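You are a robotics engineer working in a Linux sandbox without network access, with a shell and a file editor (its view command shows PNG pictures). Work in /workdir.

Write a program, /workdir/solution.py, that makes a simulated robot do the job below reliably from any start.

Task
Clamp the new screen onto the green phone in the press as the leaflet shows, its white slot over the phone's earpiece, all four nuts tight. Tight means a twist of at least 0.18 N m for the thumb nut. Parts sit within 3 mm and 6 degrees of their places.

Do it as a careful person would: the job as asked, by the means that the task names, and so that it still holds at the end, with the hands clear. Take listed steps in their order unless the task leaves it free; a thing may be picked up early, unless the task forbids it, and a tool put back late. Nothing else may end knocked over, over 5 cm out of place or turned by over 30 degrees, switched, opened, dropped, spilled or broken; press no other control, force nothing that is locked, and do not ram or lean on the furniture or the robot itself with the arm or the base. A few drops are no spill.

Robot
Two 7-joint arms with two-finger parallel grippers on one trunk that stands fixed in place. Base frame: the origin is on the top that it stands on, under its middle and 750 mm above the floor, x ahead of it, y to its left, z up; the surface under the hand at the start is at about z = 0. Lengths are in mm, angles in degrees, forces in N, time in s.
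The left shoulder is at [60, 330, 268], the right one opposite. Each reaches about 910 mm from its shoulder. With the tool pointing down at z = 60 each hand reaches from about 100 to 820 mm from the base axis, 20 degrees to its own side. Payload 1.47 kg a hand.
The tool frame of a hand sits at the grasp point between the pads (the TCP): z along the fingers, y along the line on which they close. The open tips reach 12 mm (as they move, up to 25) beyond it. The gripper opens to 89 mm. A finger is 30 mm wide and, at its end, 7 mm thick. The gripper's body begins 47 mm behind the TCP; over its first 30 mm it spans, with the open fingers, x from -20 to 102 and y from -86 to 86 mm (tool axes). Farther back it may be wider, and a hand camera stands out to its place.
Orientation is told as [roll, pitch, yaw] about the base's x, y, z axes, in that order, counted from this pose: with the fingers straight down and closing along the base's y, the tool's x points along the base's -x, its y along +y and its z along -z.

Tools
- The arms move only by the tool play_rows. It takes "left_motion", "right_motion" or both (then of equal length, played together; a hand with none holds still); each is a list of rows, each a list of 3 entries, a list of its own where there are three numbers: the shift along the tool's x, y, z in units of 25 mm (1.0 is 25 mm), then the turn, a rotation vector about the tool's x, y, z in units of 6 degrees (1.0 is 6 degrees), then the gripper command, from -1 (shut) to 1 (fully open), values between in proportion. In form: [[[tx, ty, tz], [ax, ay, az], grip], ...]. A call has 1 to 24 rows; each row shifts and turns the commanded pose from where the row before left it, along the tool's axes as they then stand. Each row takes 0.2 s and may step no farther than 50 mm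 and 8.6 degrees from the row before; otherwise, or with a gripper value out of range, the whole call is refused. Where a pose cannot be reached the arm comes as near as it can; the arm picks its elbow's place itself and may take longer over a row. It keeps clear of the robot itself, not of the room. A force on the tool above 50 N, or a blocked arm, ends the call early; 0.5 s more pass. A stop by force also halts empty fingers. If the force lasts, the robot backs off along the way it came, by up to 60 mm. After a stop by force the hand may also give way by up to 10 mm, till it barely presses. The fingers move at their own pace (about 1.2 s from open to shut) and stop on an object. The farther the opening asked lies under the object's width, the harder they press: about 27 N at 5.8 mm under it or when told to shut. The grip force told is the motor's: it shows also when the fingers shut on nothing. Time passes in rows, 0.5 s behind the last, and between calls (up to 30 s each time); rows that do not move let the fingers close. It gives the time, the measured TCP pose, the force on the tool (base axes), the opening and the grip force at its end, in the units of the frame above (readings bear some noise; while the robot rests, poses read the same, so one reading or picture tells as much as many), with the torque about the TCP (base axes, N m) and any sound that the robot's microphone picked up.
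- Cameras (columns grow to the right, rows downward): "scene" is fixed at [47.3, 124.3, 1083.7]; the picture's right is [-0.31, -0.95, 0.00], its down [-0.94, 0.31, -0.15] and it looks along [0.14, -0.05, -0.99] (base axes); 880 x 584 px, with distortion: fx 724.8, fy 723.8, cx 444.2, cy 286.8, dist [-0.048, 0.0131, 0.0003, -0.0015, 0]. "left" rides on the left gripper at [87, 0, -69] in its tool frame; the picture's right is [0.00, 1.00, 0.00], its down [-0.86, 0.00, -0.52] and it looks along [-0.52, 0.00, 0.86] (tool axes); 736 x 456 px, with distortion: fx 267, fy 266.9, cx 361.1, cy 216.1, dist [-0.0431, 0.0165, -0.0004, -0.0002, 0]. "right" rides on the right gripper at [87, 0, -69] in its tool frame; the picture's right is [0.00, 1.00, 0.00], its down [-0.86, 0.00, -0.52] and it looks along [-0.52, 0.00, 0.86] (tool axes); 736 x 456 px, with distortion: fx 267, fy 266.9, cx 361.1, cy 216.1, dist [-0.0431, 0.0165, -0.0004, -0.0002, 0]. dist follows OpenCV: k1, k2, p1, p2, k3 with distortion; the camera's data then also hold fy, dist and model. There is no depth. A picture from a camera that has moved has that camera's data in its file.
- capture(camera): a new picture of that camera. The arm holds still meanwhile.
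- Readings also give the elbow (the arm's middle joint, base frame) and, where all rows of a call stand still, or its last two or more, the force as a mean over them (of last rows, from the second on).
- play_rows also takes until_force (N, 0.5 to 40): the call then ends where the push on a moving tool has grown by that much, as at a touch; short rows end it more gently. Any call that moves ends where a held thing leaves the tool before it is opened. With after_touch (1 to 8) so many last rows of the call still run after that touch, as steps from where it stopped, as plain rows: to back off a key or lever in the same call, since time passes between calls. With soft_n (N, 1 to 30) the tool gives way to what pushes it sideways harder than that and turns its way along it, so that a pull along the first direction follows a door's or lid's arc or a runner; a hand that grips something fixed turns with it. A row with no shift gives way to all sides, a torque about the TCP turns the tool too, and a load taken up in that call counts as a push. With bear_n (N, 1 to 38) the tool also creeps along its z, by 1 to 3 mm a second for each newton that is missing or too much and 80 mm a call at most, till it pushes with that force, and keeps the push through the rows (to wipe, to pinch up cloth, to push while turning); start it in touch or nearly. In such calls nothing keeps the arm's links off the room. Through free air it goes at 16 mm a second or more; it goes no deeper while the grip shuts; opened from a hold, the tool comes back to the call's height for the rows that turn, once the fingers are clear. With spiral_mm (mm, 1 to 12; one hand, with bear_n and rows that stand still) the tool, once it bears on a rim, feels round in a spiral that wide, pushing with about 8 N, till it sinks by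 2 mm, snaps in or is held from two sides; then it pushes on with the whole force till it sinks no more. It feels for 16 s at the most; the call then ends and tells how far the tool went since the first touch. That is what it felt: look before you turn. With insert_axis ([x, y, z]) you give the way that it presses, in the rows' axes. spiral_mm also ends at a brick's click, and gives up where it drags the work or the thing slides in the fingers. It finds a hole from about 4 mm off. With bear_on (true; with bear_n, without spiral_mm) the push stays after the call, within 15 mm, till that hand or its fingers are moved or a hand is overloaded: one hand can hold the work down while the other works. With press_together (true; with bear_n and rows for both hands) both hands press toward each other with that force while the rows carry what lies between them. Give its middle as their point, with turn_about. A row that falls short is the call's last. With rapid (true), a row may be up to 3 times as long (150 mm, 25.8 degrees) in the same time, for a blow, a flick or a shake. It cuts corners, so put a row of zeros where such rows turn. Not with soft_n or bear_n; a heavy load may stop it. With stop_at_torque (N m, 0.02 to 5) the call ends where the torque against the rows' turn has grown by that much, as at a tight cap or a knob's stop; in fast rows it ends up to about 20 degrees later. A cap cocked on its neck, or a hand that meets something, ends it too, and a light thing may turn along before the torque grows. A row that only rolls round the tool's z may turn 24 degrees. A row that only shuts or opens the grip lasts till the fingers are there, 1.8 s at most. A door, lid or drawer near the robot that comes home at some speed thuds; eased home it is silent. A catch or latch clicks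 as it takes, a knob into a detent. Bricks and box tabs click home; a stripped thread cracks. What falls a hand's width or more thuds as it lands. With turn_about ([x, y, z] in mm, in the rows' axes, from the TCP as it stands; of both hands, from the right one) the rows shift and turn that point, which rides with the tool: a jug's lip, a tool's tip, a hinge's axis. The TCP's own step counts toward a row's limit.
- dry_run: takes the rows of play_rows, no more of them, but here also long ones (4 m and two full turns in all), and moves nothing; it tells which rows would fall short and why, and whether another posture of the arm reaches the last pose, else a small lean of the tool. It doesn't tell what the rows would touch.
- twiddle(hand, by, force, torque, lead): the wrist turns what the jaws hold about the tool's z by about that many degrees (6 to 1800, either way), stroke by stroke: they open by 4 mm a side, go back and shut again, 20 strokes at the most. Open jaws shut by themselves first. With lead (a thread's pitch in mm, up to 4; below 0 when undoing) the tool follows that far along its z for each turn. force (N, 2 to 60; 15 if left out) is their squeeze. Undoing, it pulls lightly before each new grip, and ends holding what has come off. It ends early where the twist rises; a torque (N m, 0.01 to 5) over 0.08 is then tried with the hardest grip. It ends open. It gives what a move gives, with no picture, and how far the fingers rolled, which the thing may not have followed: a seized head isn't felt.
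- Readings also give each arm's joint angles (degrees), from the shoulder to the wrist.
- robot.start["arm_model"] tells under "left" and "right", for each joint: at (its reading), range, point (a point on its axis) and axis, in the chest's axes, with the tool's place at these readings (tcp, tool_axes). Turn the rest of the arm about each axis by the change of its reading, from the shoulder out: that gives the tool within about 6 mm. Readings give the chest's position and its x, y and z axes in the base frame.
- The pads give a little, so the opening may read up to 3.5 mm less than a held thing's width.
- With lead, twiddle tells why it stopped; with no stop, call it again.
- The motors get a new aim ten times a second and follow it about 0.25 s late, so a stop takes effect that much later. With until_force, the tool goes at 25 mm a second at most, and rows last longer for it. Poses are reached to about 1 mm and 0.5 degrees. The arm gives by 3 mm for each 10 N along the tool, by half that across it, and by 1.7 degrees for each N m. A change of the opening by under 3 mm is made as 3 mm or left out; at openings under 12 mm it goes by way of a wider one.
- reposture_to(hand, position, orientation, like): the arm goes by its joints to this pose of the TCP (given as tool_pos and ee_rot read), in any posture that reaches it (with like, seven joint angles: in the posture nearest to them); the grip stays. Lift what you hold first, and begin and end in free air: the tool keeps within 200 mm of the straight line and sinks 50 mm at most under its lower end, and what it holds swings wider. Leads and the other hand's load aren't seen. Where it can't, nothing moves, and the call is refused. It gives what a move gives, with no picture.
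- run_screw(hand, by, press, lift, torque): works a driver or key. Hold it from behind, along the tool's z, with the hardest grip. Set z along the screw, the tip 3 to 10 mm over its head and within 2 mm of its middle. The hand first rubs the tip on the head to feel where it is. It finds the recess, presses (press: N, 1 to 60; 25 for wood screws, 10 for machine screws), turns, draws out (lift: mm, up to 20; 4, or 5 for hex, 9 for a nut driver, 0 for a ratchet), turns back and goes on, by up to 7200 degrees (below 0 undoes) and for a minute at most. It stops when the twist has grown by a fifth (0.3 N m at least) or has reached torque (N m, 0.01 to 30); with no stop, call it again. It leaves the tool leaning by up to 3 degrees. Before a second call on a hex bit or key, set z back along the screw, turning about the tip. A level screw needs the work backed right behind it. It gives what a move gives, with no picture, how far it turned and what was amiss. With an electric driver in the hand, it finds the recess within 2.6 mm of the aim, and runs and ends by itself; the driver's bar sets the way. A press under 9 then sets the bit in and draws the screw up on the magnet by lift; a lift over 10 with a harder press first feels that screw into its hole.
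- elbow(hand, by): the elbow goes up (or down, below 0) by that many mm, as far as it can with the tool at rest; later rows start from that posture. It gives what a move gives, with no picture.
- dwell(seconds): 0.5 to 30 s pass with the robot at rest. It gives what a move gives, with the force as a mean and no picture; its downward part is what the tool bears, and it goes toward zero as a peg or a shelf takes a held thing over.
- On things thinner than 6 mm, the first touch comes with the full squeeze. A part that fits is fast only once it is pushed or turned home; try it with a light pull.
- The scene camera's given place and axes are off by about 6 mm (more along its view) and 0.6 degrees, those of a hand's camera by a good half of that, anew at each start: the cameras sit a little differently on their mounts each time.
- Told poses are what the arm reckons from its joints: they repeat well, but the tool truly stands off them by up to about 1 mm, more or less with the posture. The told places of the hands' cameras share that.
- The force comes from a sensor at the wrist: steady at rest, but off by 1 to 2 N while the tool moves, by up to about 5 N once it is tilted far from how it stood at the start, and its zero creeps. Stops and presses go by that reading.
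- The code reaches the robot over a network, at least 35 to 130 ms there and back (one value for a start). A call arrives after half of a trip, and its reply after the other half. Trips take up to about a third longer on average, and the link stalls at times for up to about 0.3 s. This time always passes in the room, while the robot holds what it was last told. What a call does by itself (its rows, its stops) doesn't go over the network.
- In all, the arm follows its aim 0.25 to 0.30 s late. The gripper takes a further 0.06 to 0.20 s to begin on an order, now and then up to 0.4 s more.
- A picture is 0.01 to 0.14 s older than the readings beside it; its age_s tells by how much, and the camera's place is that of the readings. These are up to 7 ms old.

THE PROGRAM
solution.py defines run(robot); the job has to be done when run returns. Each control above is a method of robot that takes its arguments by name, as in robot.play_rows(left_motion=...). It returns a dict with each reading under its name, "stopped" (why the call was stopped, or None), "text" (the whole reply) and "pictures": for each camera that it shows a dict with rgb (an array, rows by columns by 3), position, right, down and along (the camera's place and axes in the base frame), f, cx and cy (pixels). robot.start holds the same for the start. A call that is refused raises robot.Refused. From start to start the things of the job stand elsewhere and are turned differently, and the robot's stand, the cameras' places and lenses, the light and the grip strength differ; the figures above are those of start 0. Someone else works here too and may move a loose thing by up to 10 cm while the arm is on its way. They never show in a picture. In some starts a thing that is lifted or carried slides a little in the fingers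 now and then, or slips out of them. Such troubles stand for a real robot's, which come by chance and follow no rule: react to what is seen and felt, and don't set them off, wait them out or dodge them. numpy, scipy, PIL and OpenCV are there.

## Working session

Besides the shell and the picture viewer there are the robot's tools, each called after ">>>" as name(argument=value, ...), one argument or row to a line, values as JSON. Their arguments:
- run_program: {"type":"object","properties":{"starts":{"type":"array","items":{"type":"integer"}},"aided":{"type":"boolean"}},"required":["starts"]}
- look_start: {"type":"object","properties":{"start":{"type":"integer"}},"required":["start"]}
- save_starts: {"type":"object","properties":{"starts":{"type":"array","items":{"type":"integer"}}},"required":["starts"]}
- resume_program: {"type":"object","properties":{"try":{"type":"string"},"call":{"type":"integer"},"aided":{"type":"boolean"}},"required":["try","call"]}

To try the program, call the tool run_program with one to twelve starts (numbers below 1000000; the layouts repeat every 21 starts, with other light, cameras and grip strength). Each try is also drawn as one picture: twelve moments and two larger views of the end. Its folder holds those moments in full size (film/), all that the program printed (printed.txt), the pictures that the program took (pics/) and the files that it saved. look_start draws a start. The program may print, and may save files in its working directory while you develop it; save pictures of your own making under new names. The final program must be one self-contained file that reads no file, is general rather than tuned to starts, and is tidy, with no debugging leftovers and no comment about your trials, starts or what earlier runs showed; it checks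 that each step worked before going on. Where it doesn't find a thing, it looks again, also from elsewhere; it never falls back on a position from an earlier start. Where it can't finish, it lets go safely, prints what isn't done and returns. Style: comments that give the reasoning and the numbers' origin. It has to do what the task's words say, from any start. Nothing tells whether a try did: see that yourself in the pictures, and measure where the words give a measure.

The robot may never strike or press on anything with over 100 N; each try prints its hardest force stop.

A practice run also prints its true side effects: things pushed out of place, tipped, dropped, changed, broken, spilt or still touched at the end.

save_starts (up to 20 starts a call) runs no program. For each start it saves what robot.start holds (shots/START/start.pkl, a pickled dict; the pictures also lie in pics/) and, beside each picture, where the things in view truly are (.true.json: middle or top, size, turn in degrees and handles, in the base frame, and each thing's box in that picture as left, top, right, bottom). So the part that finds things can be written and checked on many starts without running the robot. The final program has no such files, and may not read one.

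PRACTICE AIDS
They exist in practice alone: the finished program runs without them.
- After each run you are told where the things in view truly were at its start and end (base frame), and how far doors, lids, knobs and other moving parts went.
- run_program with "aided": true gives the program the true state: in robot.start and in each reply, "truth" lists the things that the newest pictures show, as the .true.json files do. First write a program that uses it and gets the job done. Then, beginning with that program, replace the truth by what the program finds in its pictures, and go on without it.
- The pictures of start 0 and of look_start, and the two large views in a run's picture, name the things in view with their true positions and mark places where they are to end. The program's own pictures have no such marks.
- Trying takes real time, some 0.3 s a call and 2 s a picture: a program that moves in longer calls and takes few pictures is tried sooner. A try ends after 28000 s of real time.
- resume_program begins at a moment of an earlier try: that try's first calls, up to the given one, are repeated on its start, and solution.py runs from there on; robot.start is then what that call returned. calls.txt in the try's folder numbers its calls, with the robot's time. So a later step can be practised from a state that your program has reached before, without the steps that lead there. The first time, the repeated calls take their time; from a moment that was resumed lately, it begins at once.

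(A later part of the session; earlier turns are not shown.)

```bash
cd /workdir; cat src/d_*.py src/e_*.py
```

```text
# --------------------------------------------------------------------------------------
# Finding parts: colour gives places, silhouettes give the rough pose, edges the fine one.
# --------------------------------------------------------------------------------------

COLOUR = {'press': 'teal', 'stop': 'yellow', 'pad': 'red', 'phone': 'grey', 'screen': 'grey',
          'plate': 'grey', 'bar': 'blue', 'washer': 'white', 'nut': 'yellow'}
# The screen lies on a stand and the washers on a rail, unless they have fallen; all else lies on the table.
LEVELS = {'screen': (12.0, 0.0), 'washer': (10.0, 0.0)}
# The part of the table that the arms reach, as (x from, x to, y from, y to).
TABLE = (-40.0, 660.0, -680.0, 780.0)


def grid(box, step, z=0.0):
    x, y = np.meshgrid(np.arange(box[0], box[1], step), np.arange(box[2], box[3], step), indexing='ij')
    return np.dstack([x, y, np.full(x.shape, z)])


def learn_wood(mount, views):
    """Most of the table in front of the robot is bare, so the median tint there is the wood's."""
    points = grid((0, 470, -450, 550), 10)
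    tints = []
    for view in views:
        pixels = view.pixels(points)
        tints.append(sample(view.tints, pixels)[sample(view.open_view, pixels) > 0.99])
    mount.wood = np.median(np.concatenate(tints), 0).astype(np.float32)


def top_view(views, names, box, step, z, masks=()):
    """The colours at the height z as seen from above. Near and steep views count most; glare, the
    arms and all that is far off that height show elsewhere in each view and are outvoted."""
    points = grid(box, step, z)
    total, sums = 1e-12, dict.fromkeys(names, 0.0)
    for view in views:
        pixels, ray = view.pixels(points), place_of(view.pose) - points
        weight = sample(view.open_view * (1 - view.cover(masks)), pixels) * (ray[..., 2] / norm(ray)) ** 2 / norm(ray) ** 2
        total = total + weight
        for name in names:
            sums[name] = sums[name] + weight * sample(view.colour(name), pixels)
    return {name: (sums[name] / total).astype(np.float32) for name in names}


def spots(image, wood, box, step, size, count, rim=6.0):
    """The best places, as (merit, x, y, yaw), for a patch of that size with wood round it.

    The size is a length and a width, or a diameter.
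    """
    half = int((np.hypot(*np.resize(size, 2)) / 2 + rim) / step) + 2
    x, y = np.mgrid[-half:half + 1, -half:half + 1] * step
    yaws = range(0, 180, 5) if len(size) == 2 else (0,)
    merits = []
    for yaw in np.radians(yaws):
        along, across = x * np.cos(yaw) + y * np.sin(yaw), y * np.cos(yaw) - x * np.sin(yaw)
        out = (np.maximum(abs(along) - size[0] / 2, abs(across) - size[1] / 2) if len(size) == 2
               else np.hypot(x, y) - size[0] / 2)
        inside, around = out < -1, (out > 1.5) & (out < 1.5 + rim)
        # Other things round it count half as much against it as its own colour does.
        merits.append(cv2.filter2D(image, -1, inside / inside.sum())
                      - cv2.filter2D((image + 1 - wood) / 2, -1, around / around.sum()))
    best, which = np.max(merits, 0), np.argmax(merits, 0)
    peaks = np.argwhere((best == ndimage.maximum_filter(best, int(1.5 * min(size) / step))) & (best > 0.25))
    found = [(best[i, j], box[0] + i * step, box[2] + j * step, yaws[which[i, j]]) for i, j in peaks]
    return sorted(found, reverse=True)[:count]


class Silhouette:
    """Tells for many poses of a part how well its outline covers its colour in one view."""

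    def __init__(self, view, kind, pose, others=(), room=20.0):
        self.view, self.camera, self.shape = view, view.pose, SHAPES[kind]
        self.corners = np.concatenate(self.shape.corners)
        self.cuts = np.cumsum([len(corners) for corners in self.shape.corners])[:-1]
        near = apply(pose, self.corners)[:, None] + room * np.r_[np.eye(3), -np.eye(3)]
        pixels = view.pixels(near).reshape(-1, 2)
        self.origin, far = pixels.min(0).clip(-300, 1000), pixels.max(0).clip(-300, 1000)
        # Some 100 pixels across are enough for a rough pose, and keep the search quick.
        self.step = max(0.7, (far - self.origin).max() / 110)
        patch = self.origin + grid((0, far[1] - self.origin[1] + 1, 0, far[0] - self.origin[0] + 1),
                                   self.step)[..., 1::-1]
        shown = view.open_view * (1 - view.cover(others)) if others else view.open_view
        self.shown = sample(shown, patch)
        self.votes = self.shown * (2 * sample(view.colour(COLOUR[kind]), patch) - 1)
        self.area = max(self.mask(pose).sum(), 1)

    def mask(self, pose):
        mask = np.zeros(self.votes.shape, np.uint8)
        pixels = (self.view.pixels(apply(pose, self.corners), self.camera) - self.origin) / self.step
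        for piece in np.split(pixels, self.cuts):
            fill(mask, piece)
        return mask

    def merit(self, pose):
        return self.votes[self.mask(pose) > 0].sum() / self.area

    def match(self, pose):
        """The share of the part's colour inside its outline less that just outside: 1 at best."""
        mask = self.mask(pose)
        around = cv2.dilate(mask, np.ones((7, 7), np.uint8)) > cv2.dilate(mask, np.ones((3, 3), np.uint8))
        inside, outside = (self.votes[where].sum() / max(self.shown[where].sum(), 1) for where in (mask > 0, around))
        return (inside - outside) / 2


def climb(merit, pose, steps, halvings=3):
    """Improves a pose by trying the given steps (each a twist, in its own axes) to and fro."""
    best, steps = merit(pose), np.array(steps, float)
    for _ in range(halvings):
        for _ in range(8):
            before = best
            for step in np.r_[steps, -steps]:
                value = merit(pose @ twist(step))
                if value > best:
                    best, pose = value, pose @ twist(step)
            if best == before:
                break
        steps = steps / 2
    return best, pose


def best_views(views, pose, count=4):
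    """The views that show a place nearest and most from above."""
    point = place_of(pose)
    showing = [view for view in views if sample(view.open_view, view.pixels(point)[None, None])[0, 0] > 0.5]
    return sorted(showing, key=lambda view: norm(place_of(view.pose) - point))[:count]


def fit_edges(kind, pose, views, others=(), spread=(3, 3, 0, 0, 0, 4), reaches=(3, 2, 1.5, 1.5)):
    """The pose near the given one that the edges ask for, and how well they agree with it."""
    sights = [Sight(view, SHAPES[kind], pose, others) for view in views]
    pose = nudged(pose, adjust(sights, lambda x: [(nudged(pose, x), None)] * len(sights), spread, reaches))
    return pose, agreement(sights, pose)


def fit_facing(kind, pose, views, others=(), spread=(3, 3, 0, 0, 0, 4)):
    """Like fit_edges, but also tells a pose from its twin, which takes a fitted pose."""
    pose, edges = fit_edges(kind, pose, views, others, spread)
    return fit_edges(kind, pose @ TWINS[kind], views, others, spread) if heading(kind, pose, views) < 0 else (pose, edges)


def credit(kind, pose, views, others):
    """How far a fit's agreement is to be believed, from 0 to 1. Not at all if the part would be all but
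    hidden, if its face looks wrong, or if edges show that it would hide: the bare phone has the screen's outline."""
    shown = max((Sight(view, SHAPES[kind], pose, others).share for view in views), default=0)
    through = [hit for k, (shape, place) in enumerate(others) if apart(place, pose)[0] < 200 for hit in hits(
        [Sight(view, shape, place, others[:k] + others[k + 1:], (SHAPES[kind], pose)) for view in views], place)]
    face = face_match(kind, pose, views) if COLOUR[kind] == 'grey' else 1
    return ramp(shown, 0.2, 0.45) * ramp(sum(through) / (len(through) + 20), 0.55, 0.3) * ramp(face, 0.1, 0.4)


def fit_lying(kind, pose, views, others=(), any_yaw=False):
    """Fits a part that lies level near `pose`; gives its pose and a grade from 0 to 1."""
    views = best_views(views, pose)
    if not views:
        return pose, 0.0
    outlines = [Silhouette(view, kind, pose, others) for view in views]

    def merit(pose):
        return sum(outline.merit(pose) for outline in outlines)

    middle = shift(-5, -5) if kind == 'stop' else np.eye(4)
    seeds = [pose]
    if any_yaw and kind == 'stop':
        seeds = sorted((pose @ turn(z=yaw) @ inverse(middle) for yaw in range(0, 360, 20)), key=merit)[-4:]
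    steps = [(3, 0, 0, 0, 0, 0), (0, 3, 0, 0, 0, 0)]
    if kind not in ('nut', 'washer'):
        steps.append((0, 0, 0, 0, 0, 10 if kind == 'stop' else 3))
    pose = max((climb(merit, seed, steps) for seed in seeds), key=lambda pair: pair[0])[1]
    # Until the cameras are calibrated, their pictures disagree by more than edges can bridge.
    if views[0].mount.known:
        pose, edges = fit_facing(kind, pose, views, others)
    else:
        pose, edges = pose @ TWINS[kind] if heading(kind, pose, views) < 0 else pose, 1.0
    colour = np.mean([outline.match(pose) for outline in outlines])
    return pose, max(colour, 0) ** 2 * edges


def patch_means(views, image, pose, outline, z):
    """The mean of image(view) over the middle of an oblong on a part, for each view that shows it."""
    spread = np.linspace(0.2, 0.8, 5)
    low, high = outline.min(0), outline.max(0)
    points = apply(pose, at_height(low + (high - low) * list(itertools.product(spread, spread)), z))
    means = []
    for view in views:
        pixels = view.pixels(points)[None]
        shown = sample(view.open_view, pixels)
        means.append((sample(image(view), pixels) * shown).sum() / shown.sum() if shown.mean() > 0.6 else np.nan)
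    return np.array(means)


def face_match(kind, pose, views):
    """How much the upper face looks like that kind's, from 0 to 1."""
    def share(name, outline, pick=np.median):
        means = patch_means(views, lambda view: view.colour(name), pose, outline, HEIGHT[kind])
        return pick(means[means >= 0]) if (means >= 0).any() else 0.0

    if kind == 'phone':
        return max(share('orange', BATTERY), share('dark', oblong(4, 50, at=(49.5, 0)))) * share('light', PANEL)
    if kind == 'plate':
        return min(share('light', oblong(16, 50, at=(x, 0))) for x in (-56, -32, 0, 32, 56)) ** 2
    # Glass glares in some views, but not in all.
    return share('dark', oblong(100, 50), max)


def strip_mark(kind, pose, views):
    """The phone's earpiece and the screen's slot are pale strips on black at the part's +x end. This is
    by how much such a strip stands out from both of its sides, as a logarithm of the light."""
    middle, *sides = (np.log(0.004 + patch_means(views, lambda view: view.light[..., 1].copy(), pose,
                                                 oblong(1.5, 18, at=(x, 0)), HEIGHT[kind]))
                      for x in (57.8, 52.0, 63.0))
    rise = middle - np.maximum(*sides)
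    return max([0.0, *rise[rise == rise]])


def chamfer_mark(kind, pose, views):
    """How well the inner edges of a stop's arms lie in their places, from 0 to 10. The chamfer
    shifts them by a mm or two, which only close views show."""
    marks = []
    for view in (view for view in views if norm(place_of(view.pose) - place_of(pose)) < 330):
        fitted = fit_edges(kind, pose, [view], (), (1, 1, 0, 0, 0, 1.5))[0]
        sight = Sight(view, SHAPES[kind], fitted)
        if len(sight.points):
            sight.seek(fitted, None, 2.5)
            inner = (sight.points[:, :2] < -5).all(1) & (abs(sight.ways[:, 2]) < 0.5) & (sight.weight > 0)
            marks.extend((np.exp(-(sight.misses(fitted, None) / 0.7) ** 2) * sight.weight)[inner])
    return 10 * sum(marks) / (len(marks) + 5)


# Wrong ways round in which a part has the same outline: end for end, or a stop on its head.
TWINS = {'phone': turn(z=180), 'screen': turn(z=180), 'stop': shift(z=HEIGHT['stop']) @ turn(z=90) @ turn(x=180)}


def heading(kind, pose, views):
    """About 3 if the views show the part in this pose, about -3 if in its twin, and 0 if they don't tell."""
    mark = chamfer_mark if kind == 'stop' else strip_mark
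    return mark(kind, pose, views) - mark(kind, pose @ TWINS[kind], views) if kind in TWINS else 0.0


SIZES = {'teal': (190, 130), 'red': (132, 62), 'grey': (132, 62), 'blue': (124, 24), 'yellow': (27,), 'white': (20,)}


def candidates(kinds, views, box=TABLE, others=(), step=2.0):
    """All places in the box that look like one of these kinds, as (grade, kind, pose), best first."""
    names = {COLOUR[kind] for kind in kinds}
    top = top_view(views, names | {'wood'}, box, step, 9.0)
    found = []
    for name in names:
        for _, x, y, yaw in spots(top[name], top['wood'], box, step, SIZES[name], 12 if len(SIZES[name]) == 1 else 6):
            rivals = []
            for kind, level in ((kind, level) for kind in COLOUR if COLOUR[kind] == name for level in LEVELS.get(kind, (0,))):
                pose, grade = fit_lying(kind, upright(x, y, yaw, level), views, others, True)
                if name == 'grey':
                    grade *= face_match(kind, pose, best_views(views, pose))
                rivals.append((grade, kind, pose))
            found.append(max(rivals, key=lambda rival: rival[0]))
    return sorted((entry for entry in found if entry[1] in kinds), key=lambda entry: -entry[0])


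def choose(found, wanted, standing=(), least=0.15):
    """The best candidates, as many of each kind as `wanted` says, and none on another or on a standing thing."""
    chosen = []
    for grade, kind, pose in sorted(found, key=lambda entry: entry[1] != 'press'):
        above = place_of(pose)[None] * (1, 1, 0)
        if (grade > least and sum(kind == taken for taken, _ in chosen) < wanted[kind] and not hidden_by(
                [*standing, *((SHAPES[k], p) for k, p in chosen)], above[0] + (0, 0, 500), above + (0, 0, 0.5)).any()):
            chosen.append((kind, pose))
    return chosen


# The directions, in a part's own axes, that can point up once it has tumbled and come to rest: the faces of
# its hull that have its weight over them. The other parts are too flat to stay on anything but a face.
RESTS = {'nut': ((0, 0, 1), (0, 0, -1), (1, 0, 0), (1, 0, 1)),
         'stop': ((0, 0, 1), (0, 0, -1), (1, 0, 0), (0, 1, 0), (-1, 0, 0), (0, -1, 0), (1, 1, 0), (-16, 7, 0), (7, -16, 0))}


def fit_fallen(kind, places, views, others, alike):
    """Fits a part that may have fallen, as (grade, pose): it lies at one of the places in any attitude, or
    is propped up near them. `alike` are those of the other things that have its colour."""
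    views = best_views(views, places[0])
    outlines = [Silhouette(view, kind, places[0], alike, 30) for view in views]

    def merit(pose):
        return sum(outline.merit(pose) for outline in outlines)

    rough, steps = [], np.diag((3, 3, 3, 8, 8, 8) if kind in RESTS else (3, 3, 3, 6, 3, 3))
    for place, rest in itertools.product(places, (lying(kind, up) for up in RESTS.get(kind, [(0, 0, 1)]))):
        def merit_at(place, rest=rest):
            return merit(place @ rest)
        seeds = sorted((place @ turn(z=yaw) for yaw in range(0, 360, 20)), key=merit_at)[-4:]
        value, seed = max((climb(merit_at, seed, steps[[0, 1, 5]]) for seed in seeds), key=lambda pair: pair[0])
        rough.append((value, seed @ rest))
    fits = []
    for _, pose in sorted(rough, key=lambda pair: -pair[0])[:6]:
        level, level_edges = fit_facing(kind, pose, views, others)
        free, free_edges = fit_facing(kind, climb(merit, pose, steps)[1], views, others, (3, 3, 3, 6, 6, 4))
        # With all six numbers free a fit is less sure, so it has to be clearly different and better.
        same = abs(free[2, 3] - level[2, 3]) < 2.5 and free[2, :3] @ level[2, :3] > np.cos(np.radians(4))
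        fits += [(level_edges, level), (0.9 * free_edges * (not same), free)]
    return max(((edges * credit(kind, pose, views, others), pose) for edges, pose in sorted(fits, key=lambda fit: -fit[0])[:4]),
               key=lambda fit: fit[0])


def calibrate(mounts, views, things, reaches):
    """Fits the cameras' mounts and the places of things, each a (kind, pose), to all views at once.

    The spreads are those of the robot's description: a camera sits some mm and a third of a
    degree off its told place, more along its view, and an arm stands off by up to a millimetre.
    """
    sights = [(k, Sight(view, SHAPES[kind], pose)) for k, (kind, pose) in enumerate(things)
              for view in views if view.within(view.pixels(place_of(pose)))]
    sights = [(k, sight) for k, sight in sights if sight.share > 0.6]
    first = 9 * len(mounts)

    def state(x):
        return ({mount: (mount.arm @ shift(*x[9 * i + 6:9 * i + 9]), mount.camera @ twist(x[9 * i:9 * i + 6]))
                 for i, mount in enumerate(mounts)},
                [pose @ upright(*x[first + 3 * k:first + 3 * k + 3]) for k, (_, pose) in enumerate(things)])

    def poses(x):
        fitted, places = state(x)
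        cameras = {view: fitted[view.mount][0] @ view.told @ fitted[view.mount][1] for view in views}
        return [(places[k], cameras[sight.view]) for k, sight in sights]

    spread = [4, 4, 7, 0.5, 0.5, 0.5, 0.7, 0.7, 0.7] * len(mounts) + [5, 5, 5] * len(things)
    fitted, places = state(adjust([sight for _, sight in sights], poses, spread, reaches))
    for mount in mounts:
        mount.arm, mount.camera = fitted[mount]
        mount.known = True
    return [(kind, pose) for (kind, _), pose in zip(things, places)]


# --------------------------------------------------------------------------------------
# The room that is free: a map of heights over the table.
# --------------------------------------------------------------------------------------

CELL = 2.0
CELLS = grid(TABLE, CELL)
# What can't be seen over counts as this tall: the leaflet's top, the tallest thing within reach.
TALL = 265.0
# The camera mast, measured in the pictures: a round foot and a pole. Between them a plate points
# ahead and overhangs the table; a map can't hold that, so it is kept as a box, grown by 5 mm.
MAST = (Shape().solid(prism(disc(98), 0, 90)).solid(prism(oblong(70, 32, at=(-22, 0)), 0, TALL))
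        .solid(prism(oblong(190, 52, at=(-18, 2)), 0, 0.1)))
OVERHANG = np.array([(-118, -29, 85), (82, 33, 110)])
# An arm's foot: a thin flange under a column. As dry_run tells, the robot keeps its fingers 85 mm from a
# column's axis from 31 mm up; only tips that reach in under that get nearer.
FOOT = Shape().solid(prism(disc(128), 0, 14)).solid(prism(disc(96), 0, TALL))
# The screen's stand is a foot with two ribs, and the washers' rail a strip on a foot, of which only
# the part counts that the fingers could meet.
STAND = functools.reduce(Shape.solid, (prism(oblong(106, 46), 0, 4), *(prism(oblong(10, 40, at=(x, 0)), 0, 12) for x in (42, -42))), Shape())
RAIL = Shape().solid(prism(oblong(190, 22), 0, 4)).solid(prism(oblong(190, 12), 0, 7))
COLUMNS, BERTH, BERTH_FROM = ((60, 330), (60, -330)), 87.0, 29.0


def cells_of(points):
    return (points[..., :2] - (TABLE[0], TABLE[2])) / CELL


def stamp(heights, things):
    """A copy of the map with the things, each a (shape, pose), standing on it."""
    heights = heights.copy()
    for shape, pose in things:
        for corners in shape.corners:
            points, mask = apply(pose, corners), np.zeros(heights.shape, np.uint8)
            fill(mask, cells_of(points)[:, ::-1])
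            np.maximum(heights, mask * np.float32(points[:, 2].max()), out=heights)
    return heights


def carve(views, things):
    """The heights of whatever else stands on the table, the things being known.

    A point is free if views see bare wood or a known thing through it. This errs on the tall side.
    """
    clear = []
    for view in views:
        bare = np.maximum(view.colour('wood') > 0.8, cv2.dilate(view.cover(things), np.ones((7, 7))))
        # Small patches don't count: print and shiny metal can have the wood's colour too.
        clear.append(view.open_view * cv2.morphologyEx(bare, cv2.MORPH_OPEN, np.ones((11, 11))))
    levels = (2, 20, 32, 46, 62, 80, 100, 125, 155, 190, 225, TALL)
    heights, solid = np.zeros(CELLS.shape[:2], np.float32), True
    for low, high in zip(levels, levels[1:]):
        votes = sum(sample(image, view.pixels(CELLS + (0, 0, low))) for view, image in zip(views, clear))
        solid = solid & (votes < (0.9 if low == levels[0] else 1.9))
        heights[solid] = high
    return heights


def lean_leaflets(heights):
    """Cuts the leaflets down to their true shape: from a long straight foot they lean back at 60 degrees."""
    x = CELLS[:, 0, 0]
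    deep = ndimage.minimum_filter1d(heights > 0, 40, axis=0, origin=-20) & (x > 400)[:, None]
    front = np.where(deep.any(0), x[deep.argmax(0)], 0)
    usual = ndimage.median_filter(front, 101)
    runs, count = ndimage.label((abs(front - usual) <= 6) & (front > 410))
    for run in range(1, count + 1):
        columns = np.flatnonzero(runs == run)
        if len(columns) * CELL > 100:
            span = slice(max(columns[0] - 8, 0), columns[-1] + 9)
            foot = front[columns].min()
            heights[x >= foot, span] = np.minimum(8 + np.tan(np.radians(60)) * (x[x >= foot, None] - foot), TALL)
    return heights


def open_ends(heights):
    """Where the wood ends along a straight line right across the map, the table ends. A hand may
    reach out over that edge, though nothing can be laid down there."""
    taken = (heights[30:280] > 0).mean(0)
    for side in (1, -1):
        for column in np.flatnonzero((taken[::side][3:] > 0.97) & (taken[::side][:-3] < 0.3)) + 3:
            beyond = heights[:, ::side][:, column - 3:column + 45]
            beyond[beyond == TALL] = 0.1
    return heights


def widen(heights, by):
    size = 2 * int(np.ceil(by / CELL)) + 1
    return cv2.dilate(heights, cv2.getStructuringElement(cv2.MORPH_ELLIPSE, (size, size)))


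def lattice(xs, ys, zs):
    return np.array(list(itertools.product(xs, ys, zs)), float)


@functools.lru_cache(maxsize=None)
def hand_points(opening):
    """Points on the fingers' ends, and on the rest of the hand and the wrist, in the tool frame."""
    tips, rest = [], []
    for k, (low, high) in enumerate(finger_sections(opening)):
        for share in (0, 0.25, 0.5, 0.75, 1) if k == 1 else (0, 0.5):
            half, inner, outer, z = np.add(low, share * np.subtract(high, low))
            ys = np.linspace(inner, outer, 2 if share % 0.5 else 3 if k < 2 else 4)
            (tips if k < 2 else rest).append(lattice(np.linspace(-half, half, 7 if k < 2 and share in (0, 0.5) else 3), np.r_[ys, -ys], [z]))
    rest.append(lattice(np.linspace(-36, 36, 5), np.linspace(-52, 52, 7), (-47, -100, -150)))
    rest.append(lattice(np.linspace(50, 104, 4), (-22, 0, 22), (-50, -95)))
    rest += [at_height(disc(84, sides=12), z) for z in (-190, -230, -270)]
    return np.concatenate(tips), np.concatenate(rest)


def underside(kind):
    """Points on a part, near enough to each other that no stud on the widened map gets between them."""
    corners = np.concatenate(SHAPES[kind].corners)
    low, high = corners.min(0), corners.max(0)
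    return lattice(*(np.linspace(a, b, int((b - a) / 18) + 2) for a, b in zip(low, high)))


# From this far behind a grasp the camera sees all of a part between the fingers.
HOVER = 75.0


class Room:
    """Tells how far a hand is from what stands on the table."""

    def __init__(self, heights):
        self.bare, self.near, self.wide = heights, widen(heights, 3), widen(heights, 10)

    def headroom(self, heights, points, poses, duck=False, fingers=False):
        """For each pose, how far the points stay above the map; below 0 they are in something.

        Only what ducks may be under the overhang or a column's berth: all else has to be free to go straight up.
        """
        places = points @ np.swapaxes(poses[:, :3, :3], 1, 2) + poses[:, None, :3, 3]
        cells = np.clip(cells_of(places).round().astype(int), 0, np.array(heights.shape) - 1)
        covered = ((places > OVERHANG[0]) & (places < OVERHANG[1]))[..., :3 if duck else 2].all(-1)
        ground = np.maximum(heights[cells[..., 0], cells[..., 1]], covered * OVERHANG[1, 2])
        for x, y in COLUMNS if fingers else ():
            ground[(np.hypot(places[..., 0] - x, places[..., 1] - y) < BERTH) & (places[..., 2] > BERTH_FROM * duck)] = TALL
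        return (places[..., 2] - ground).min(1)

    def fits(self, poses, width, play, tight=False):
        """Whether a hand can come along its fingers to these poses and close on that width from so much
        play on each side: the fingers closely, the rest with room."""
        (tips, rest), (closing, _) = hand_points(round(width + 2 * play)), hand_points(round(width + play))
        free = np.ones(len(poses), bool)
        for back in (0, 5, 10, 18, 30, 45, 60, HOVER):
            way, duck = backed(poses[free], back), back < HOVER
            free[free] = ((self.headroom(self.bare if tight else self.near, np.r_[tips, closing], way, duck, True) > -0.5)
                          & (self.headroom(self.near if tight else self.wide, rest, way, duck) > 4))
        return free

    def clearance(self, poses, opening, load=np.zeros((0, 3)), closely=False):
        """The headroom of a travelling hand, with the points of its load."""
        heights, (tips, rest) = self.bare if closely else self.wide, hand_points(round(opening))
        return np.minimum(self.headroom(heights, tips, poses, fingers=True), self.headroom(heights, np.r_[rest, load], poses))
```

```bash
cd /workdir; cat src/f_*.py src/g_*.py | head -c 29500
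```

```text
# --------------------------------------------------------------------------------------
# The arms: their postures, and moving them.
# --------------------------------------------------------------------------------------

class Setback(Exception):
    """A step didn't work out; the job looks again and goes on from what it finds."""


class OutOfReach(Setback):
    """The arm can't do what was planned; nothing has changed on the table."""


class PressMoved(Setback):
    """The press isn't where it was last seen."""


# Balls that stand for an arm: 2 for its column, 5 from the shoulder to the elbow, 4 on to the wrist, and
# 7 in the tool frame for the hand. Their radii give the distances that the robot keeps, as dry_run tells them.
HAND_BALLS = np.array([(0, 0, -240), (0, 0, -165), (0, 41, -75), (0, -41, -75), (87, 0, -70), (0, 22, 0), (0, -22, 0)])
RADII = np.array([63, 63, 63, 55, 55, 60, 65, 65, 65, 62, 80, 82, 75, 48, 48, 22, 25, 25])


class Links:
    """An arm's kinematics from the robot's own model, for many postures at once."""

    def __init__(self, model, chest):
        self.at, self.range = np.array(model['at']), np.array(model['range'])
        self.axes = unit(np.array(model['axis'])) @ chest[:3, :3].T
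        self.points = apply(chest, model['point'])
        self.tool = chest @ frame(model['tcp'], np.array(model['tool_axes']).T)
        self.cross = np.cross(np.eye(3), self.axes[:, None])
        self.shoulder = self.points[0]

    def forward(self, joints):
        """The tool's poses, and a point on each joint's axis with that axis."""
        angles = np.radians(joints - self.at)[..., None, None]
        turns = np.eye(3) + np.sin(angles) * self.cross + (1 - np.cos(angles)) * (self.cross @ self.cross)
        rotation, offset = np.tile(np.eye(3), (len(joints), 1, 1)), np.zeros((len(joints), 3))
        points, axes = [], []
        for k, point in enumerate(self.points):
            points.append(rotation @ point + offset)
            axes.append(rotation @ self.axes[k])
            rotation = rotation @ turns[:, k]
            offset = points[-1] - rotation @ point
        poses = np.tile(np.eye(4), (len(joints), 1, 1))
        poses[:, :3, :3], poses[:, :3, 3] = rotation, offset
        return poses @ self.tool, np.stack(points, 1), np.stack(axes, 1)

    def solve(self, goals, joints, rounds):
        """Moves each posture to its goal by the least joint motion; also tells which got there."""
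        low, high = self.range[:, 0] + 3, self.range[:, 1] - 3
        for done in range(rounds + 1):
            poses, points, axes = self.forward(joints)
            # A radian of the tool's turn counts as 250 mm, the length of the hand from the wrist.
            turning = Rotation.from_matrix(goals[:, :3, :3] @ np.swapaxes(poses[:, :3, :3], 1, 2)).as_rotvec()
            error = np.c_[goals[:, :3, 3] - poses[:, :3, 3], 250 * turning]
            if done == rounds or norm(error).max() < 1:
                return joints, norm(error) < 2
            effect = np.concatenate([np.cross(axes, poses[:, None, :3, 3] - points), 250 * axes], 2)
            for _ in range(2):
                square = np.swapaxes(effect, 1, 2) @ effect + 100 * np.eye(6)
                step = np.degrees(effect @ np.linalg.solve(square, error[..., None]))[..., 0]
                # A joint that is at its limit and would go on is left out, and the others try again.
                effect = effect * ~((joints <= low) & (step < 0) | (joints >= high) & (step > 0))[..., None]
            joints = np.clip(joints + step / np.maximum(abs(step).max(1, keepdims=True) / 30, 1), low, high)

    def balls(self, joints):
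        """The centres of the balls that stand for the arm; see RADII."""
        poses, points, _ = self.forward(joints)
        column = np.broadcast_to(self.shoulder - np.outer((180, 90), (0, 0, 1)), (len(joints), 2, 3))
        upper = np.linspace(points[:, 1], points[:, 2], 5, axis=1)
        fore = np.linspace(points[:, 3], points[:, 4], 5, axis=1)[:, 1:]
        hand = poses[:, None, :3, 3] + HAND_BALLS @ np.swapaxes(poses[:, :3, :3], 1, 2)
        return np.concatenate([column, upper, fore, hand], 1)

    def gap(self, joints, strangers):
        """How far each posture keeps the arm from itself and from the strangers, which are balls too."""
        balls = self.balls(joints)
        own = norm(balls[:, 9:, None] - balls[:, None, :6]) - RADII[9:, None] - RADII[:6]
        other = norm(balls[:, 4:, None] - strangers[:, :3]) - RADII[4:, None] - strangers[:, 3]
        return np.minimum(own.min((1, 2)), other.min((1, 2)))

    def strain(self, joints, strangers):
        """How awkward each posture is: 0 for a relaxed one, infinite for one that isn't clear."""
        gap = self.gap(joints, strangers)
        margin = np.minimum(joints - self.range[:, 0], self.range[:, 1] - joints)
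        strain = ((ramp(margin, 25, 0) ** 2).sum(1) * 2 + ramp(gap, 25, 0) ** 2 * 5
                  + (joints[:, 2] / 90) ** 2 + (joints[:, 4] / 120) ** 2 + 3 * ramp(joints[:, 5], 15, 0)
                  # Nearly stretched out, the arm can't lift straight up.
                  + 3 * ramp(joints[:, 3], 45, 20))
        return np.where(gap > 0, strain, np.inf)

    def postures(self, goals, strangers):
        """The easiest posture for each goal, and its strain."""
        # Seeds: the plain posture and, for goals near the arm's own foot, the elbow swung to either
        # side; each with the hand at three turns.
        kinds = np.array([(0, 0, 0, 120, 0, 60), (30, -25, -30, 160, -20, 45), (-30, -25, 30, 160, 20, 45)], float)
        goals = np.array(goals)
        away = goals[:, :3, 3] - self.shoulder
        bearing = np.degrees(np.arctan2(away[:, 1], away[:, 0])) * self.axes[0, 2]
        near = norm(away[:, :2]) < 260
        tries = [(k, np.r_[seed[0] + bearing[k], seed[1:], roll]) for k in np.flatnonzero(norm(away[:, :2]) < 900)
                 for seed in (kinds if near[k] else kinds[:1]) for roll in (-120, 0, 120)]
        best, least = np.zeros((len(goals), 7)), np.full(len(goals), np.inf)
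        if tries:
            owners, seeds = map(np.array, zip(*tries))
            joints, reached = self.solve(goals[owners], seeds, 25)
            for k, posture, strain in zip(owners, joints, np.where(reached, self.strain(joints, strangers), np.inf)):
                if strain < least[k]:
                    best[k], least[k] = posture, strain
        return best, least


# The pole that carries the scene camera leans back from the mast's plate; as balls (x, y, z, radius).
POLE = np.linspace((-2, 0, 104, 35), (-110, 0, 583, 35), 12)


class Arm:
    """One arm and its camera. `aim` is the pose that the robot was last told, as well as it is known."""

    def __init__(self, robot, side, readings):
        self.robot, self.side, self.readings = robot, side, readings
        chest = frame(readings['chest position'], np.array(readings['chest axes']).T)
        self.links, self.mount = Links(readings['arm_model'][side], chest), Mount()
        self.skew, self.asked = np.eye(4), OPEN
        self.aim = self.pose
        # Parked, the hand is out to its own side, far enough for the upper arm to stand straight up.
        self.outward = 1 if side == 'left' else -1
        self.rest = upright(*self.links.shoulder[:2] + (260, 370 * self.outward), 180 + 55 * self.outward, TALL + 75) @ DOWN
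        self.rest_posture = self.links.postures([self.rest], POLE)[0]
        self.strangers = POLE
        self.parked = False

    def reading(self, name):
        return self.readings[f'{self.side}_{name}']

    @property
    def pose(self):
        return self.mount.arm @ tool_pose(self.reading('tool_pos'), self.reading('ee_rot')) @ self.skew

    @property
    def joints(self):
        return np.array(self.reading('joint angles'))

    @property
    def opening(self):
        return self.reading('gripper_width')

    def call(self, tool, **arguments):
        """Moves by one of the robot's tools; tells why it stopped early or was refused, if so."""
        self.parked = False
        try:
            self.readings.update(getattr(self.robot, tool)(**arguments))
        except self.robot.Refused as refusal:
            self.readings['stopped'] = f'refused: {refusal}'
        return self.readings['stopped']

    def look(self):
        view = View(self.robot.capture(camera=self.side)['pictures'][self.side], self.mount, self.opening)
        # The camera's told pose and the tool's differ by some tenths of a mm. Parts are measured
        # from the camera, so the tool is reckoned from there too.
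        change = inverse(self.pose) @ view.tool
        self.skew, self.aim = self.skew @ change, self.aim @ change
        return view

    def rows(self, poses, step, turn_step):
        rows, here = [], self.aim
        for pose in poses:
            distance, angle = apart(here, pose)
            count = int(max(distance / step, angle / turn_step)) + 1
            for there in [blend(here, pose, k / count) for k in range(1, count + 1)]:
                motion, here = untwist(inverse(here) @ there), there
                rows.append([(motion[:3] / 25).tolist(), (motion[3:] / 6).tolist(), 2 * self.asked / OPEN - 1])
        return rows

    def play(self, rows, **options):
        for first in range(0, len(rows), 24):
            stopped = self.call('play_rows', **{f'{self.side}_motion': rows[first:first + 24]}, **options)
            if stopped:
                self.aim = self.pose
                return stopped
        return None

    def attempt(self, *poses, step=30.0, **options):
        """Goes through the poses in straight lines; tells whether it got to the last."""
        if self.play(self.rows(poses, step, 8.0), **options):
            return False
        distance, angle = apart(poses[-1], self.pose)
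        reached = distance < 4 and angle < 2
        # Each move lands with a scatter of some 0.4 mm that doesn't last, so only half of a miss is believed.
        self.aim = blend(poses[-1], self.pose, 0.5) if reached else self.pose
        return reached

    def move(self, *poses, **options):
        # After a call that has pressed on something, the robot's aim may lie off its pose; one miss shows by how much.
        if not (self.attempt(*poses, **options) or not self.readings['stopped'] and self.attempt(poses[-1], **options)):
            raise Setback(f'the {self.side} hand did not get where it should ({self.readings["stopped"]})')

    def press(self, poses, force, **options):
        """Goes through the poses while the tool bears along its fingers with that force."""
        self.play(self.rows(poses, 4, 8), bear_n=force, **options)
        self.aim = self.pose

    def roll_left(self):
        """How far the wrist can still roll about the tool's z, the way that screws a nut on."""
        way = np.sign(self.links.axes[6] @ self.links.tool[:3, 2])
        return (way * (self.links.range[6] - self.joints[6])).max() - 5

    def can_follow(self, poses):
        """The robot's own word on whether its rows get through these poses from here."""
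        poses = [poses[k] for k in np.unique(np.linspace(0, len(poses) - 1, 24).round().astype(int))]
        try:
            return 'short' not in self.robot.dry_run(**{f'{self.side}_motion': self.rows(poses, 1e3, 1e3)})['text']
        except self.robot.Refused:
            return False

    def set_opening(self, opening):
        self.asked = float(np.clip(opening, 0, OPEN))
        if abs(self.opening - self.asked) > 1:
            self.play(self.rows([self.aim], 1, 1))

    def swing(self, posture, pose=None):
        """Goes to a posture by the joints. The robot strays at most 200 mm from the straight line and
        50 mm under it, so a swing that comes near those bounds is made in halves."""
        way = self.links.forward(np.linspace(self.joints, posture, 21))[0]
        places = way[:, :3, 3]
        if (norm(places - np.linspace(places[0], places[-1], 21)).max() > 130
                or places[:, 2].min() < places[[0, -1], 2].min() - 30):
            return self.swing((self.joints + posture) / 2) and self.swing(posture, pose)
        pose = way[-1] if pose is None else pose
        told = inverse(self.mount.arm) @ pose @ inverse(self.skew)
        stopped = self.call('reposture_to', hand=self.side, position=place_of(told).tolist(),
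                            orientation=roll_pitch_yaw(told).tolist(), like=posture.tolist())
        self.aim = self.pose
        if stopped and stopped.startswith('refused'):
            # Rows may come nearer to the other arm than a swing may.
            return self.attempt(*way[2:-1:2], pose, step=45)
        return not stopped and apart(pose, self.pose)[0] < 10

    def approaches(self, goals):
        """The easiest posture for each goal, and its strain there or on the way in."""
        postures, strains = self.links.postures(goals, self.strangers)
        behind, reached = self.links.solve(backed(goals, HOVER), postures, 8)
        return postures, np.maximum(strains, np.where(reached, self.links.strain(behind, self.strangers), np.inf))

    def drawn_in(self, pose):
        """The pose moved to where the arm turns freely: 340 mm from the shoulder, ahead of the mast,
        and over all that stands."""
        away = (place_of(pose) - self.links.shoulder) * (1, 1, 0)
        bearing = self.outward * max(self.outward * np.degrees(np.arctan2(away[1], away[0])), -50)
        return at_least(frame(apply(turn(z=bearing), (340, 0, 0)) - away) @ pose, TALL + 75)

    def routes(self, goal, posture, room):
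        """Free ways to over a goal, as (poses, postures): direct and low ones first, then high and drawn-in ones."""
        for first, last, drawn_in in ((110, 110, 0), (170, 110, 0), (170, 170, 0), (110, 110, 1), (170, 170, 1),
                                      (240, 240, 1), (TALL + 75, TALL + 75, 0), (TALL + 75, 110, 1), (110, TALL + 75, 1)):
            start, end = at_least(self.aim, first), at_least(goal, last)
            stations = [start, self.drawn_in(start), self.drawn_in(end), end] if drawn_in else [start, end]
            seeds = np.repeat([self.joints, posture], len(stations) // 2, 0)
            postures, reached = self.links.solve(np.array(stations), seeds, 20)
            way = np.concatenate([np.linspace(a, b, 30) for a, b in zip(postures, postures[1:])])
            # Between its ends the swing may differ from this guess, and is given more room.
            spare = np.minimum(np.sin(np.linspace(0, np.pi, len(way))) * 5, 1)
            if (reached.all() and (self.links.gap(way, self.strangers) > 15 * spare - 15).all()
                    and (room.clearance(self.links.forward(way)[0], self.opening) >= 30 * spare).all()):
                yield stations, postures

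    def draw_in(self, room):
        """Gets out of a cramped posture along straight lines, on which the robot itself keeps its arms apart."""
        inside = self.drawn_in(self.aim)
        for start in (at_least(self.aim, height) for height in (110, 170, 240, TALL + 75)):
            if (room.clearance(np.array([blend(start, inside, k / 40) for k in range(41)]), self.opening) > 10).all():
                return self.attempt(start, inside, step=45)
        return False

    def travel(self, goal, posture, room):
        """Takes the empty hand to a pose. A way that the robot gives up is planned anew from where it ended."""
        for skip in (0, 0, 2):
            for stations, postures in itertools.islice(self.routes(goal, posture, room), skip, skip + 1):
                if apart(self.aim, stations[0])[0] > 2:
                    self.attempt(stations[0], step=45)
                if all(map(self.swing, postures[1:], stations[1:])) and (
                        apart(stations[-1], goal)[0] < 2 or self.attempt(goal, step=45)):
                    return
            self.draw_in(room)
        raise OutOfReach(f'there is no free way for the {self.side} hand')

    def park(self, room):
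        if not self.parked:
            self.travel(self.rest, self.rest_posture[0], room)
            self.parked = True


# --------------------------------------------------------------------------------------
# Plans: which hand takes a part, by which grasp, and along which way it is carried.
# --------------------------------------------------------------------------------------

WIDTH = {'stop': 32, 'pad': 62, 'phone': 64, 'screen': 61, 'plate': 62, 'bar': 24, 'washer': 20, 'nut': 28}
# How high the fingertips are over a part's underside. The screen and the washers are so thin that
# the tips reach past them, beside the stand and the rail.
TIPS = {'stop': 4.0, 'pad': 1.5, 'phone': 1.5, 'screen': -2.7, 'plate': 2.0, 'bar': 2.5, 'washer': -1.5, 'nut': 4.0}
# The fingers close on the middle of a part's sides, or of a nut's rim.
GRIP_HEIGHT = {**{kind: height / 2 for kind, height in HEIGHT.items()}, 'nut': 11.0}
# A carried part stays this high: over every loose thing (19 mm), and over the studs at the press.
CARRY, OVER_STUDS = 28.0, STUD_TOP + 9
# The height at which a part that comes down first meets the press: a peg, the stops or the studs.
ENTRY = {'stop': PEG_TOP, **dict.fromkeys(('pad', 'phone', 'screen', 'plate'), BASE_TOP + HEIGHT['stop']),
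         **dict.fromkeys(('bar', 'washer', 'nut'), STUD_TOP)}
# The studs are M8, and a nut that is set on one stands this far over its seat.
PITCH, THREAD = 1.25, 8.5


class Part:
    def __init__(self, kind, pose):
        self.kind, self.pose = kind, pose
        # `fast` is for the screen that has been rubbed into its rim, and for a nut that has proved tight.
        self.seat, self.relays, self.fast = None, 0, False

    @property
    def thing(self):
        return SHAPES[self.kind], self.pose


Grasp = collections.namedtuple('Grasp', 'tool width cost plain')
Pick = collections.namedtuple('Pick', 'cost key grasp opening posture')
Plan = collections.namedtuple('Plan', 'cost key arm part grasp opening posture goal seat')


def drop_gap(kind):
    """Tips that reach past a thin part stop short of what it is laid on, and it falls the rest."""
    return {'screen': 5.0, 'washer': 2.0}.get(kind, 0.0)


def tipped(pose):
    """Whether a part lies on its side or its head; from under 40 degrees a nut falls back on its foot."""
    return pose[2, 2] < np.cos(np.radians(40))


def on_support(kind, pose):
    return kind in LEVELS and abs(pose[2, 3] - LEVELS[kind][0]) < 0.01 and lean_of(pose) < 0.1


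def lowest_tip(tips, width):
    """The height of the fingers' lowest corner, `tips` being the pose of the point between their ends."""
    return apply(tips, at_height(oblong(30, width + 15), 0))[:, 2].min()


def pinches(kind, pose, rail_yaw):
    """Where the fingers can close on a part, as (x, y, bearing, width, cost, the leans allowed) in its own frame."""
    # A leaning pad holds a thin part by one corner only.
    most = 60 if HEIGHT[kind] > 10 else 30 if HEIGHT[kind] > 5 else 0
    leans = range(-most, most + 1, 15)
    if kind == 'stop':
        # In line with an arm, from its end to the socket's outer face; across the corners; and across an
        # arm's end, where the fingers have to keep off the other arm: set back, or leaning in from outside.
        return [(-3.5, -8, 90, 32, 0, leans), (-8, -3.5, 0, 32, 0, leans),
                (-4, -4, 45, 33.9, 1, leans), (-11.5, -11.5, 135, 35.4, 1.5, leans),
                (-3.5, -27, 0, 9, 2.5, (0,)), (-27, -3.5, 90, 9, 2.5, (0,)),
                (-3.5, -19, 0, 9, 1, (45, 60)), (-19, -3.5, 90, 9, 1, (-45, -60))]
    if kind == 'screen' and not on_support(kind, pose):
        # The pads end 1.5 mm short of the tips. On a flat top only a corner of them gets down to the
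        # screen's edge, as the tips are rounded there; and a corner holds it only at its middle.
        return [(0, 0, 90, WIDTH[kind], -1, (30, -30)), (0, 0, 90, WIDTH[kind], 1, (15, -15, 45, -45)),
                *((x, 0, 90, WIDTH[kind], 5 * (lean_of(pose) < 3), (0,)) for x in (0, 25, -25))]
    if kind not in ('washer', 'nut'):
        return [(x, 0, 90, WIDTH[kind], abs(x) / 12, leans) for x in (0, 10, -10, 25, -25, 42, -42, 56, -56)]
    level = np.degrees(np.arctan2(pose[2, 1], pose[2, 0])) + 90
    if lean_of(pose) > 40:
        bearings = [level]
    elif on_support(kind, pose):
        bearings = [rail_yaw - yaw_of(pose) + 90]
    else:
        bearings = np.arange(0, 180, 30) + level * (lean_of(pose) > 4)
    return [(0, 0, bearing, WIDTH[kind], 0, leans) for bearing in bearings]


def finger_places(kind, width, lean, room):
    """Where the tips can be, as (aside, depth, cost), from a point on the part that is `room` over the floor."""
    if not lean:
        # Taken by its upper half or with the fingers set aside, a part needs less room, but may slide less before it falls.
        deep = GRIP_HEIGHT[kind] - TIPS[kind]
        return ([(0, deep, 0)] + [(0, GRIP_HEIGHT[kind] - HEIGHT[kind] / 2, 1.5)] * int(HEIGHT[kind] > 6)
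                + [(aside, deep, 2) for aside in (10, -10) if kind in ('stop', 'nut', 'washer') and width > 10])
    # Leaning about the closing axis keeps the pads flat on the part, but lowers one corner of the tips. That
    # corner goes under the point, so that the point is well within the pads; or, to save room, it stays behind.
    sine, cosine = np.sin(np.radians(abs(lean))), np.cos(np.radians(lean))
    depth = min(5, room / (sine + cosine))
    return ([(np.sign(lean) * max(15 - (room - depth * cosine) / sine, 0), depth, abs(lean) / 12)] * (width > 10)
            + [(0, 0, abs(lean) / 12 + 1)] * (kind == 'stop'))


def grasps(kind, pose, rail_yaw):
    """The tool's poses in the part's frame. Only plain ones, square to a level part, are sure enough
    for the press; the others are for getting a part out of a tight place or back on its feet."""
    floor = max(lowest_point(kind, pose), 0) + (TIPS[kind] if on_support(kind, pose) else np.clip(TIPS[kind], 0.7, 1.5))
    found = []
    for (x, y, bearing, width, cost, leans), way in itertools.product(pinches(kind, pose, rail_yaw), (1, -1)):
        closing = way * (pose @ turn(z=bearing))[:3, 0]
        down = -pose[:3, 2] * np.sign(pose[2, 2]) if lean_of(pose) < 40 else unit(closing * closing[2] - (0, 0, 1))
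        pinch = frame(apply(pose, (x, y, GRIP_HEIGHT[kind])), np.c_[np.cross(closing, down), closing, down])
        for lean in way * np.array(leans) if abs(closing[2]) < 0.65 and (len(leans) > 2 or not tipped(pose)) else ():
            for aside, depth, extra in finger_places(kind, width, lean, pinch[2, 3] - floor):
                tips = pinch @ turn(y=lean) @ shift(aside, 0, depth)
                tips = raised(tips, max(floor - lowest_tip(tips, width), 0))
                # Raised clear of the table, the pads must still cover a third of the part's sides.
                if (inverse(tips) @ pinch)[2, 3] < HEIGHT[kind] / 6:
                    square = lean == aside == 0 or kind == 'screen'
                    plain = square and abs(x) < 28 and bearing % 90 * (kind == 'stop') == 0 and pose[2, 2] > 0.998
                    found.append(Grasp(inverse(pose) @ tips @ shift(z=-tip_reach(width)), width, cost + extra, plain))
    return found


def pick_options(arm, part, room, rail_yaw, plain):
    """The grasps that the arm can make, the easiest first."""
    open_grasps = {k: grasp for k, grasp in enumerate(grasps(part.kind, part.pose, rail_yaw)) if grasp.plain or not plain}
    fitting = []
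    # The fingers come in with 6 mm of play on each side, or with less where neighbours are close.
    for (play, cost), width in itertools.product(((6, 0), (3, 1.5), (2, 4)), {grasp.width for grasp in open_grasps.values()}):
        keys = [k for k, grasp in open_grasps.items() if grasp.width == width]
        tools = np.reshape([part.pose @ open_grasps[k].tool for k in keys], (-1, 4, 4))
        for k in itertools.compress(keys, room.fits(tools, width, play, tight=play < 3)):
            grasp = open_grasps.pop(k)
            fitting.append((grasp.cost + cost, k, grasp, width + 2 * play))
    if not fitting:
        return []
    postures, strains = arm.approaches(np.array([part.pose @ grasp.tool for _, _, grasp, _ in fitting]))
    spot = tuple((place_of(part.pose) // 20).tolist())
    return sorted((Pick(cost + strain, (arm.side, spot, k, plain), grasp, opening, posture)
                   for (cost, k, grasp, opening), posture, strain in zip(fitting, postures, strains) if strain < np.inf),
                  key=lambda pick: pick.cost)


def pair_up(arm, part, picks, goals_for, room, seated):
    """Plans that join each pick with those of its goals, each a (seat, part's pose, cost), that the same hand can reach."""
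    pairs = [(pick, goal) for pick in picks for goal in goals_for(pick.grasp)]
    tools = np.array([raised(pose, drop_gap(part.kind) * seated) @ pick.grasp.tool for pick, (_, pose, _) in pairs])
    widths, free = np.array([pick.grasp.width for pick, _ in pairs]), np.zeros(len(pairs), bool)
    for width in set(widths):
        free[widths == width] = room.fits(tools[widths == width], width, 5, tight=seated)
    fitting = np.flatnonzero(free)
    if not len(fitting):
        return []
    # Many pairs end in the same pose of the tool.
    _, first, same = np.unique(tools[fitting].reshape(-1, 16).round(2), axis=0, return_index=True, return_inverse=True)
    postures, strains = arm.approaches(tools[fitting][first])
    return [Plan(pick.cost + cost + strains[k] + norm(place_of(pose) - place_of(part.pose)) / 500
                 + abs(postures[k, 6] - pick.posture[6]) / 300 + 0.5 * arm.parked,
                 pick.key, arm, part, pick.grasp, pick.opening, pick.posture, pose, seat)
            for (pick, (seat, pose, cost)), k in zip((pairs[i] for i in fitting), same.ravel()) if strains[k] < np.inf]


def find_way(plan, room):
    """The tool's poses from a plan's grasp to straight over its goal; or None.

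    The way is as low as the room allows, so that a part that slips doesn't fall far.
    """
    arm, width, start, end = plan.arm, plan.grasp.width, plan.part.pose @ plan.grasp.tool, plan.goal @ plan.grasp.tool
    load, shares = apply(inverse(plan.grasp.tool), underside(plan.part.kind)), np.linspace(0, 1, 49)
    last_height = CARRY if plan.seat is None else ENTRY[plan.part.kind] + 9
    # A hand that has ducked under something first backs out.
    backing = np.array([backed(start, by) for by in np.linspace(0, HOVER, 11)])
    backing = backing[:1 + np.argmax(room.clearance(backing, width, load, closely=True) > -20)]
    start = backing[-1]
    yaw = yaw_of(end @ inverse(start))
    rest = untwist(inverse(turn(z=yaw) @ start) @ end) * (0, 0, 0, 1, 1, 1)
    line = place_of(end) - place_of(start)
    aside = unit(np.cross((0, 0, 1), line))
    ways = []
    # The hand turns the short or the long way round, at any stage of a straight or a bowed way.
    for total, (early, late), bow in itertools.product((yaw, yaw - np.copysign(360, yaw)),
                                                       ((0, 1), (0.4, 1), (0, 0.6), (0.35, 0.65)),
                                                       (0, 70, -70, 150, -150, 260, -260)):
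        turned = ramp(shares, early, late)
        poses = np.tile(np.eye(4), (len(shares), 1, 1))
        poses[:, :3, :3] = (Rotation.from_rotvec(np.outer(turned, (0, 0, total)), degrees=True).as_matrix() @ start[:3, :3]
                            @ Rotation.from_rotvec(np.outer(turned, rest[3:]), degrees=True).as_matrix())
        poses[:, :3, 3] = place_of(start) + np.outer(shares, line) + np.outer(4 * bow * shares * (1 - shares), aside)
        lowest = (poses[:, 2, :3] @ load.T).min(1) + poses[:, 2, 3]
        run = np.r_[0, norm(np.diff(poses[:, :2, 3], axis=0)).cumsum()]
        # Where the part starts from, it may be closer to things than it is allowed to come on its way.
        need = 8 - room.clearance(poses, width, load)
        need[run < 12] = 8 - room.clearance(poses[run < 12], width, load, closely=True)
        heights = poses[:, 2, 3] + np.maximum(need, CARRY - lowest)
        heights[-1] = max(heights[-1], poses[-1, 2, 3] + last_height - lowest[-1])
        heights = (ndimage.maximum_filter1d(heights, 3) - abs(run[:, None] - run)).max(1)
        lowest, poses[:, 2, 3] = lowest + heights - poses[:, 2, 3], heights
        if lowest.max() < 190:
            ways.append((run[-1] / 300 + abs(total) / 180 + lowest.mean() / 15 + lowest.max() / 60 + (late - early < 1) / 10, poses))
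    if not ways:
        return None
    costs, ways = map(np.array, zip(*sorted(ways, key=lambda way: way[0])))
    # Follow each way with the joints, from the grasp to the part's goal.
    joints, worst = np.tile(plan.posture, (len(ways), 1)), np.zeros(len(ways))
    for poses in [*np.swapaxes(ways, 0, 1)[::2], np.tile(end, (len(ways), 1, 1))]:
        joints, reached = arm.links.solve(poses, joints, 4)
        worst = np.maximum(worst, np.where(reached, arm.links.strain(joints, arm.strangers), np.inf))
    best = (costs + worst).argmin()
    if worst[best] == np.inf:
        return None
    kept = [*backing[1:], ways[best, 0]]
    for pose, following in zip(ways[best, 1:], ways[best, 2:]):
        distance, angle = apart(kept[-1], following)
        if distance > 28 or angle > 7.5:
            kept.append(pose)
    return kept + [ways[best, -1]]


def layings(part, grasp, as_it_is):
    """The attitudes, each with a cost, in which to let go of a
```

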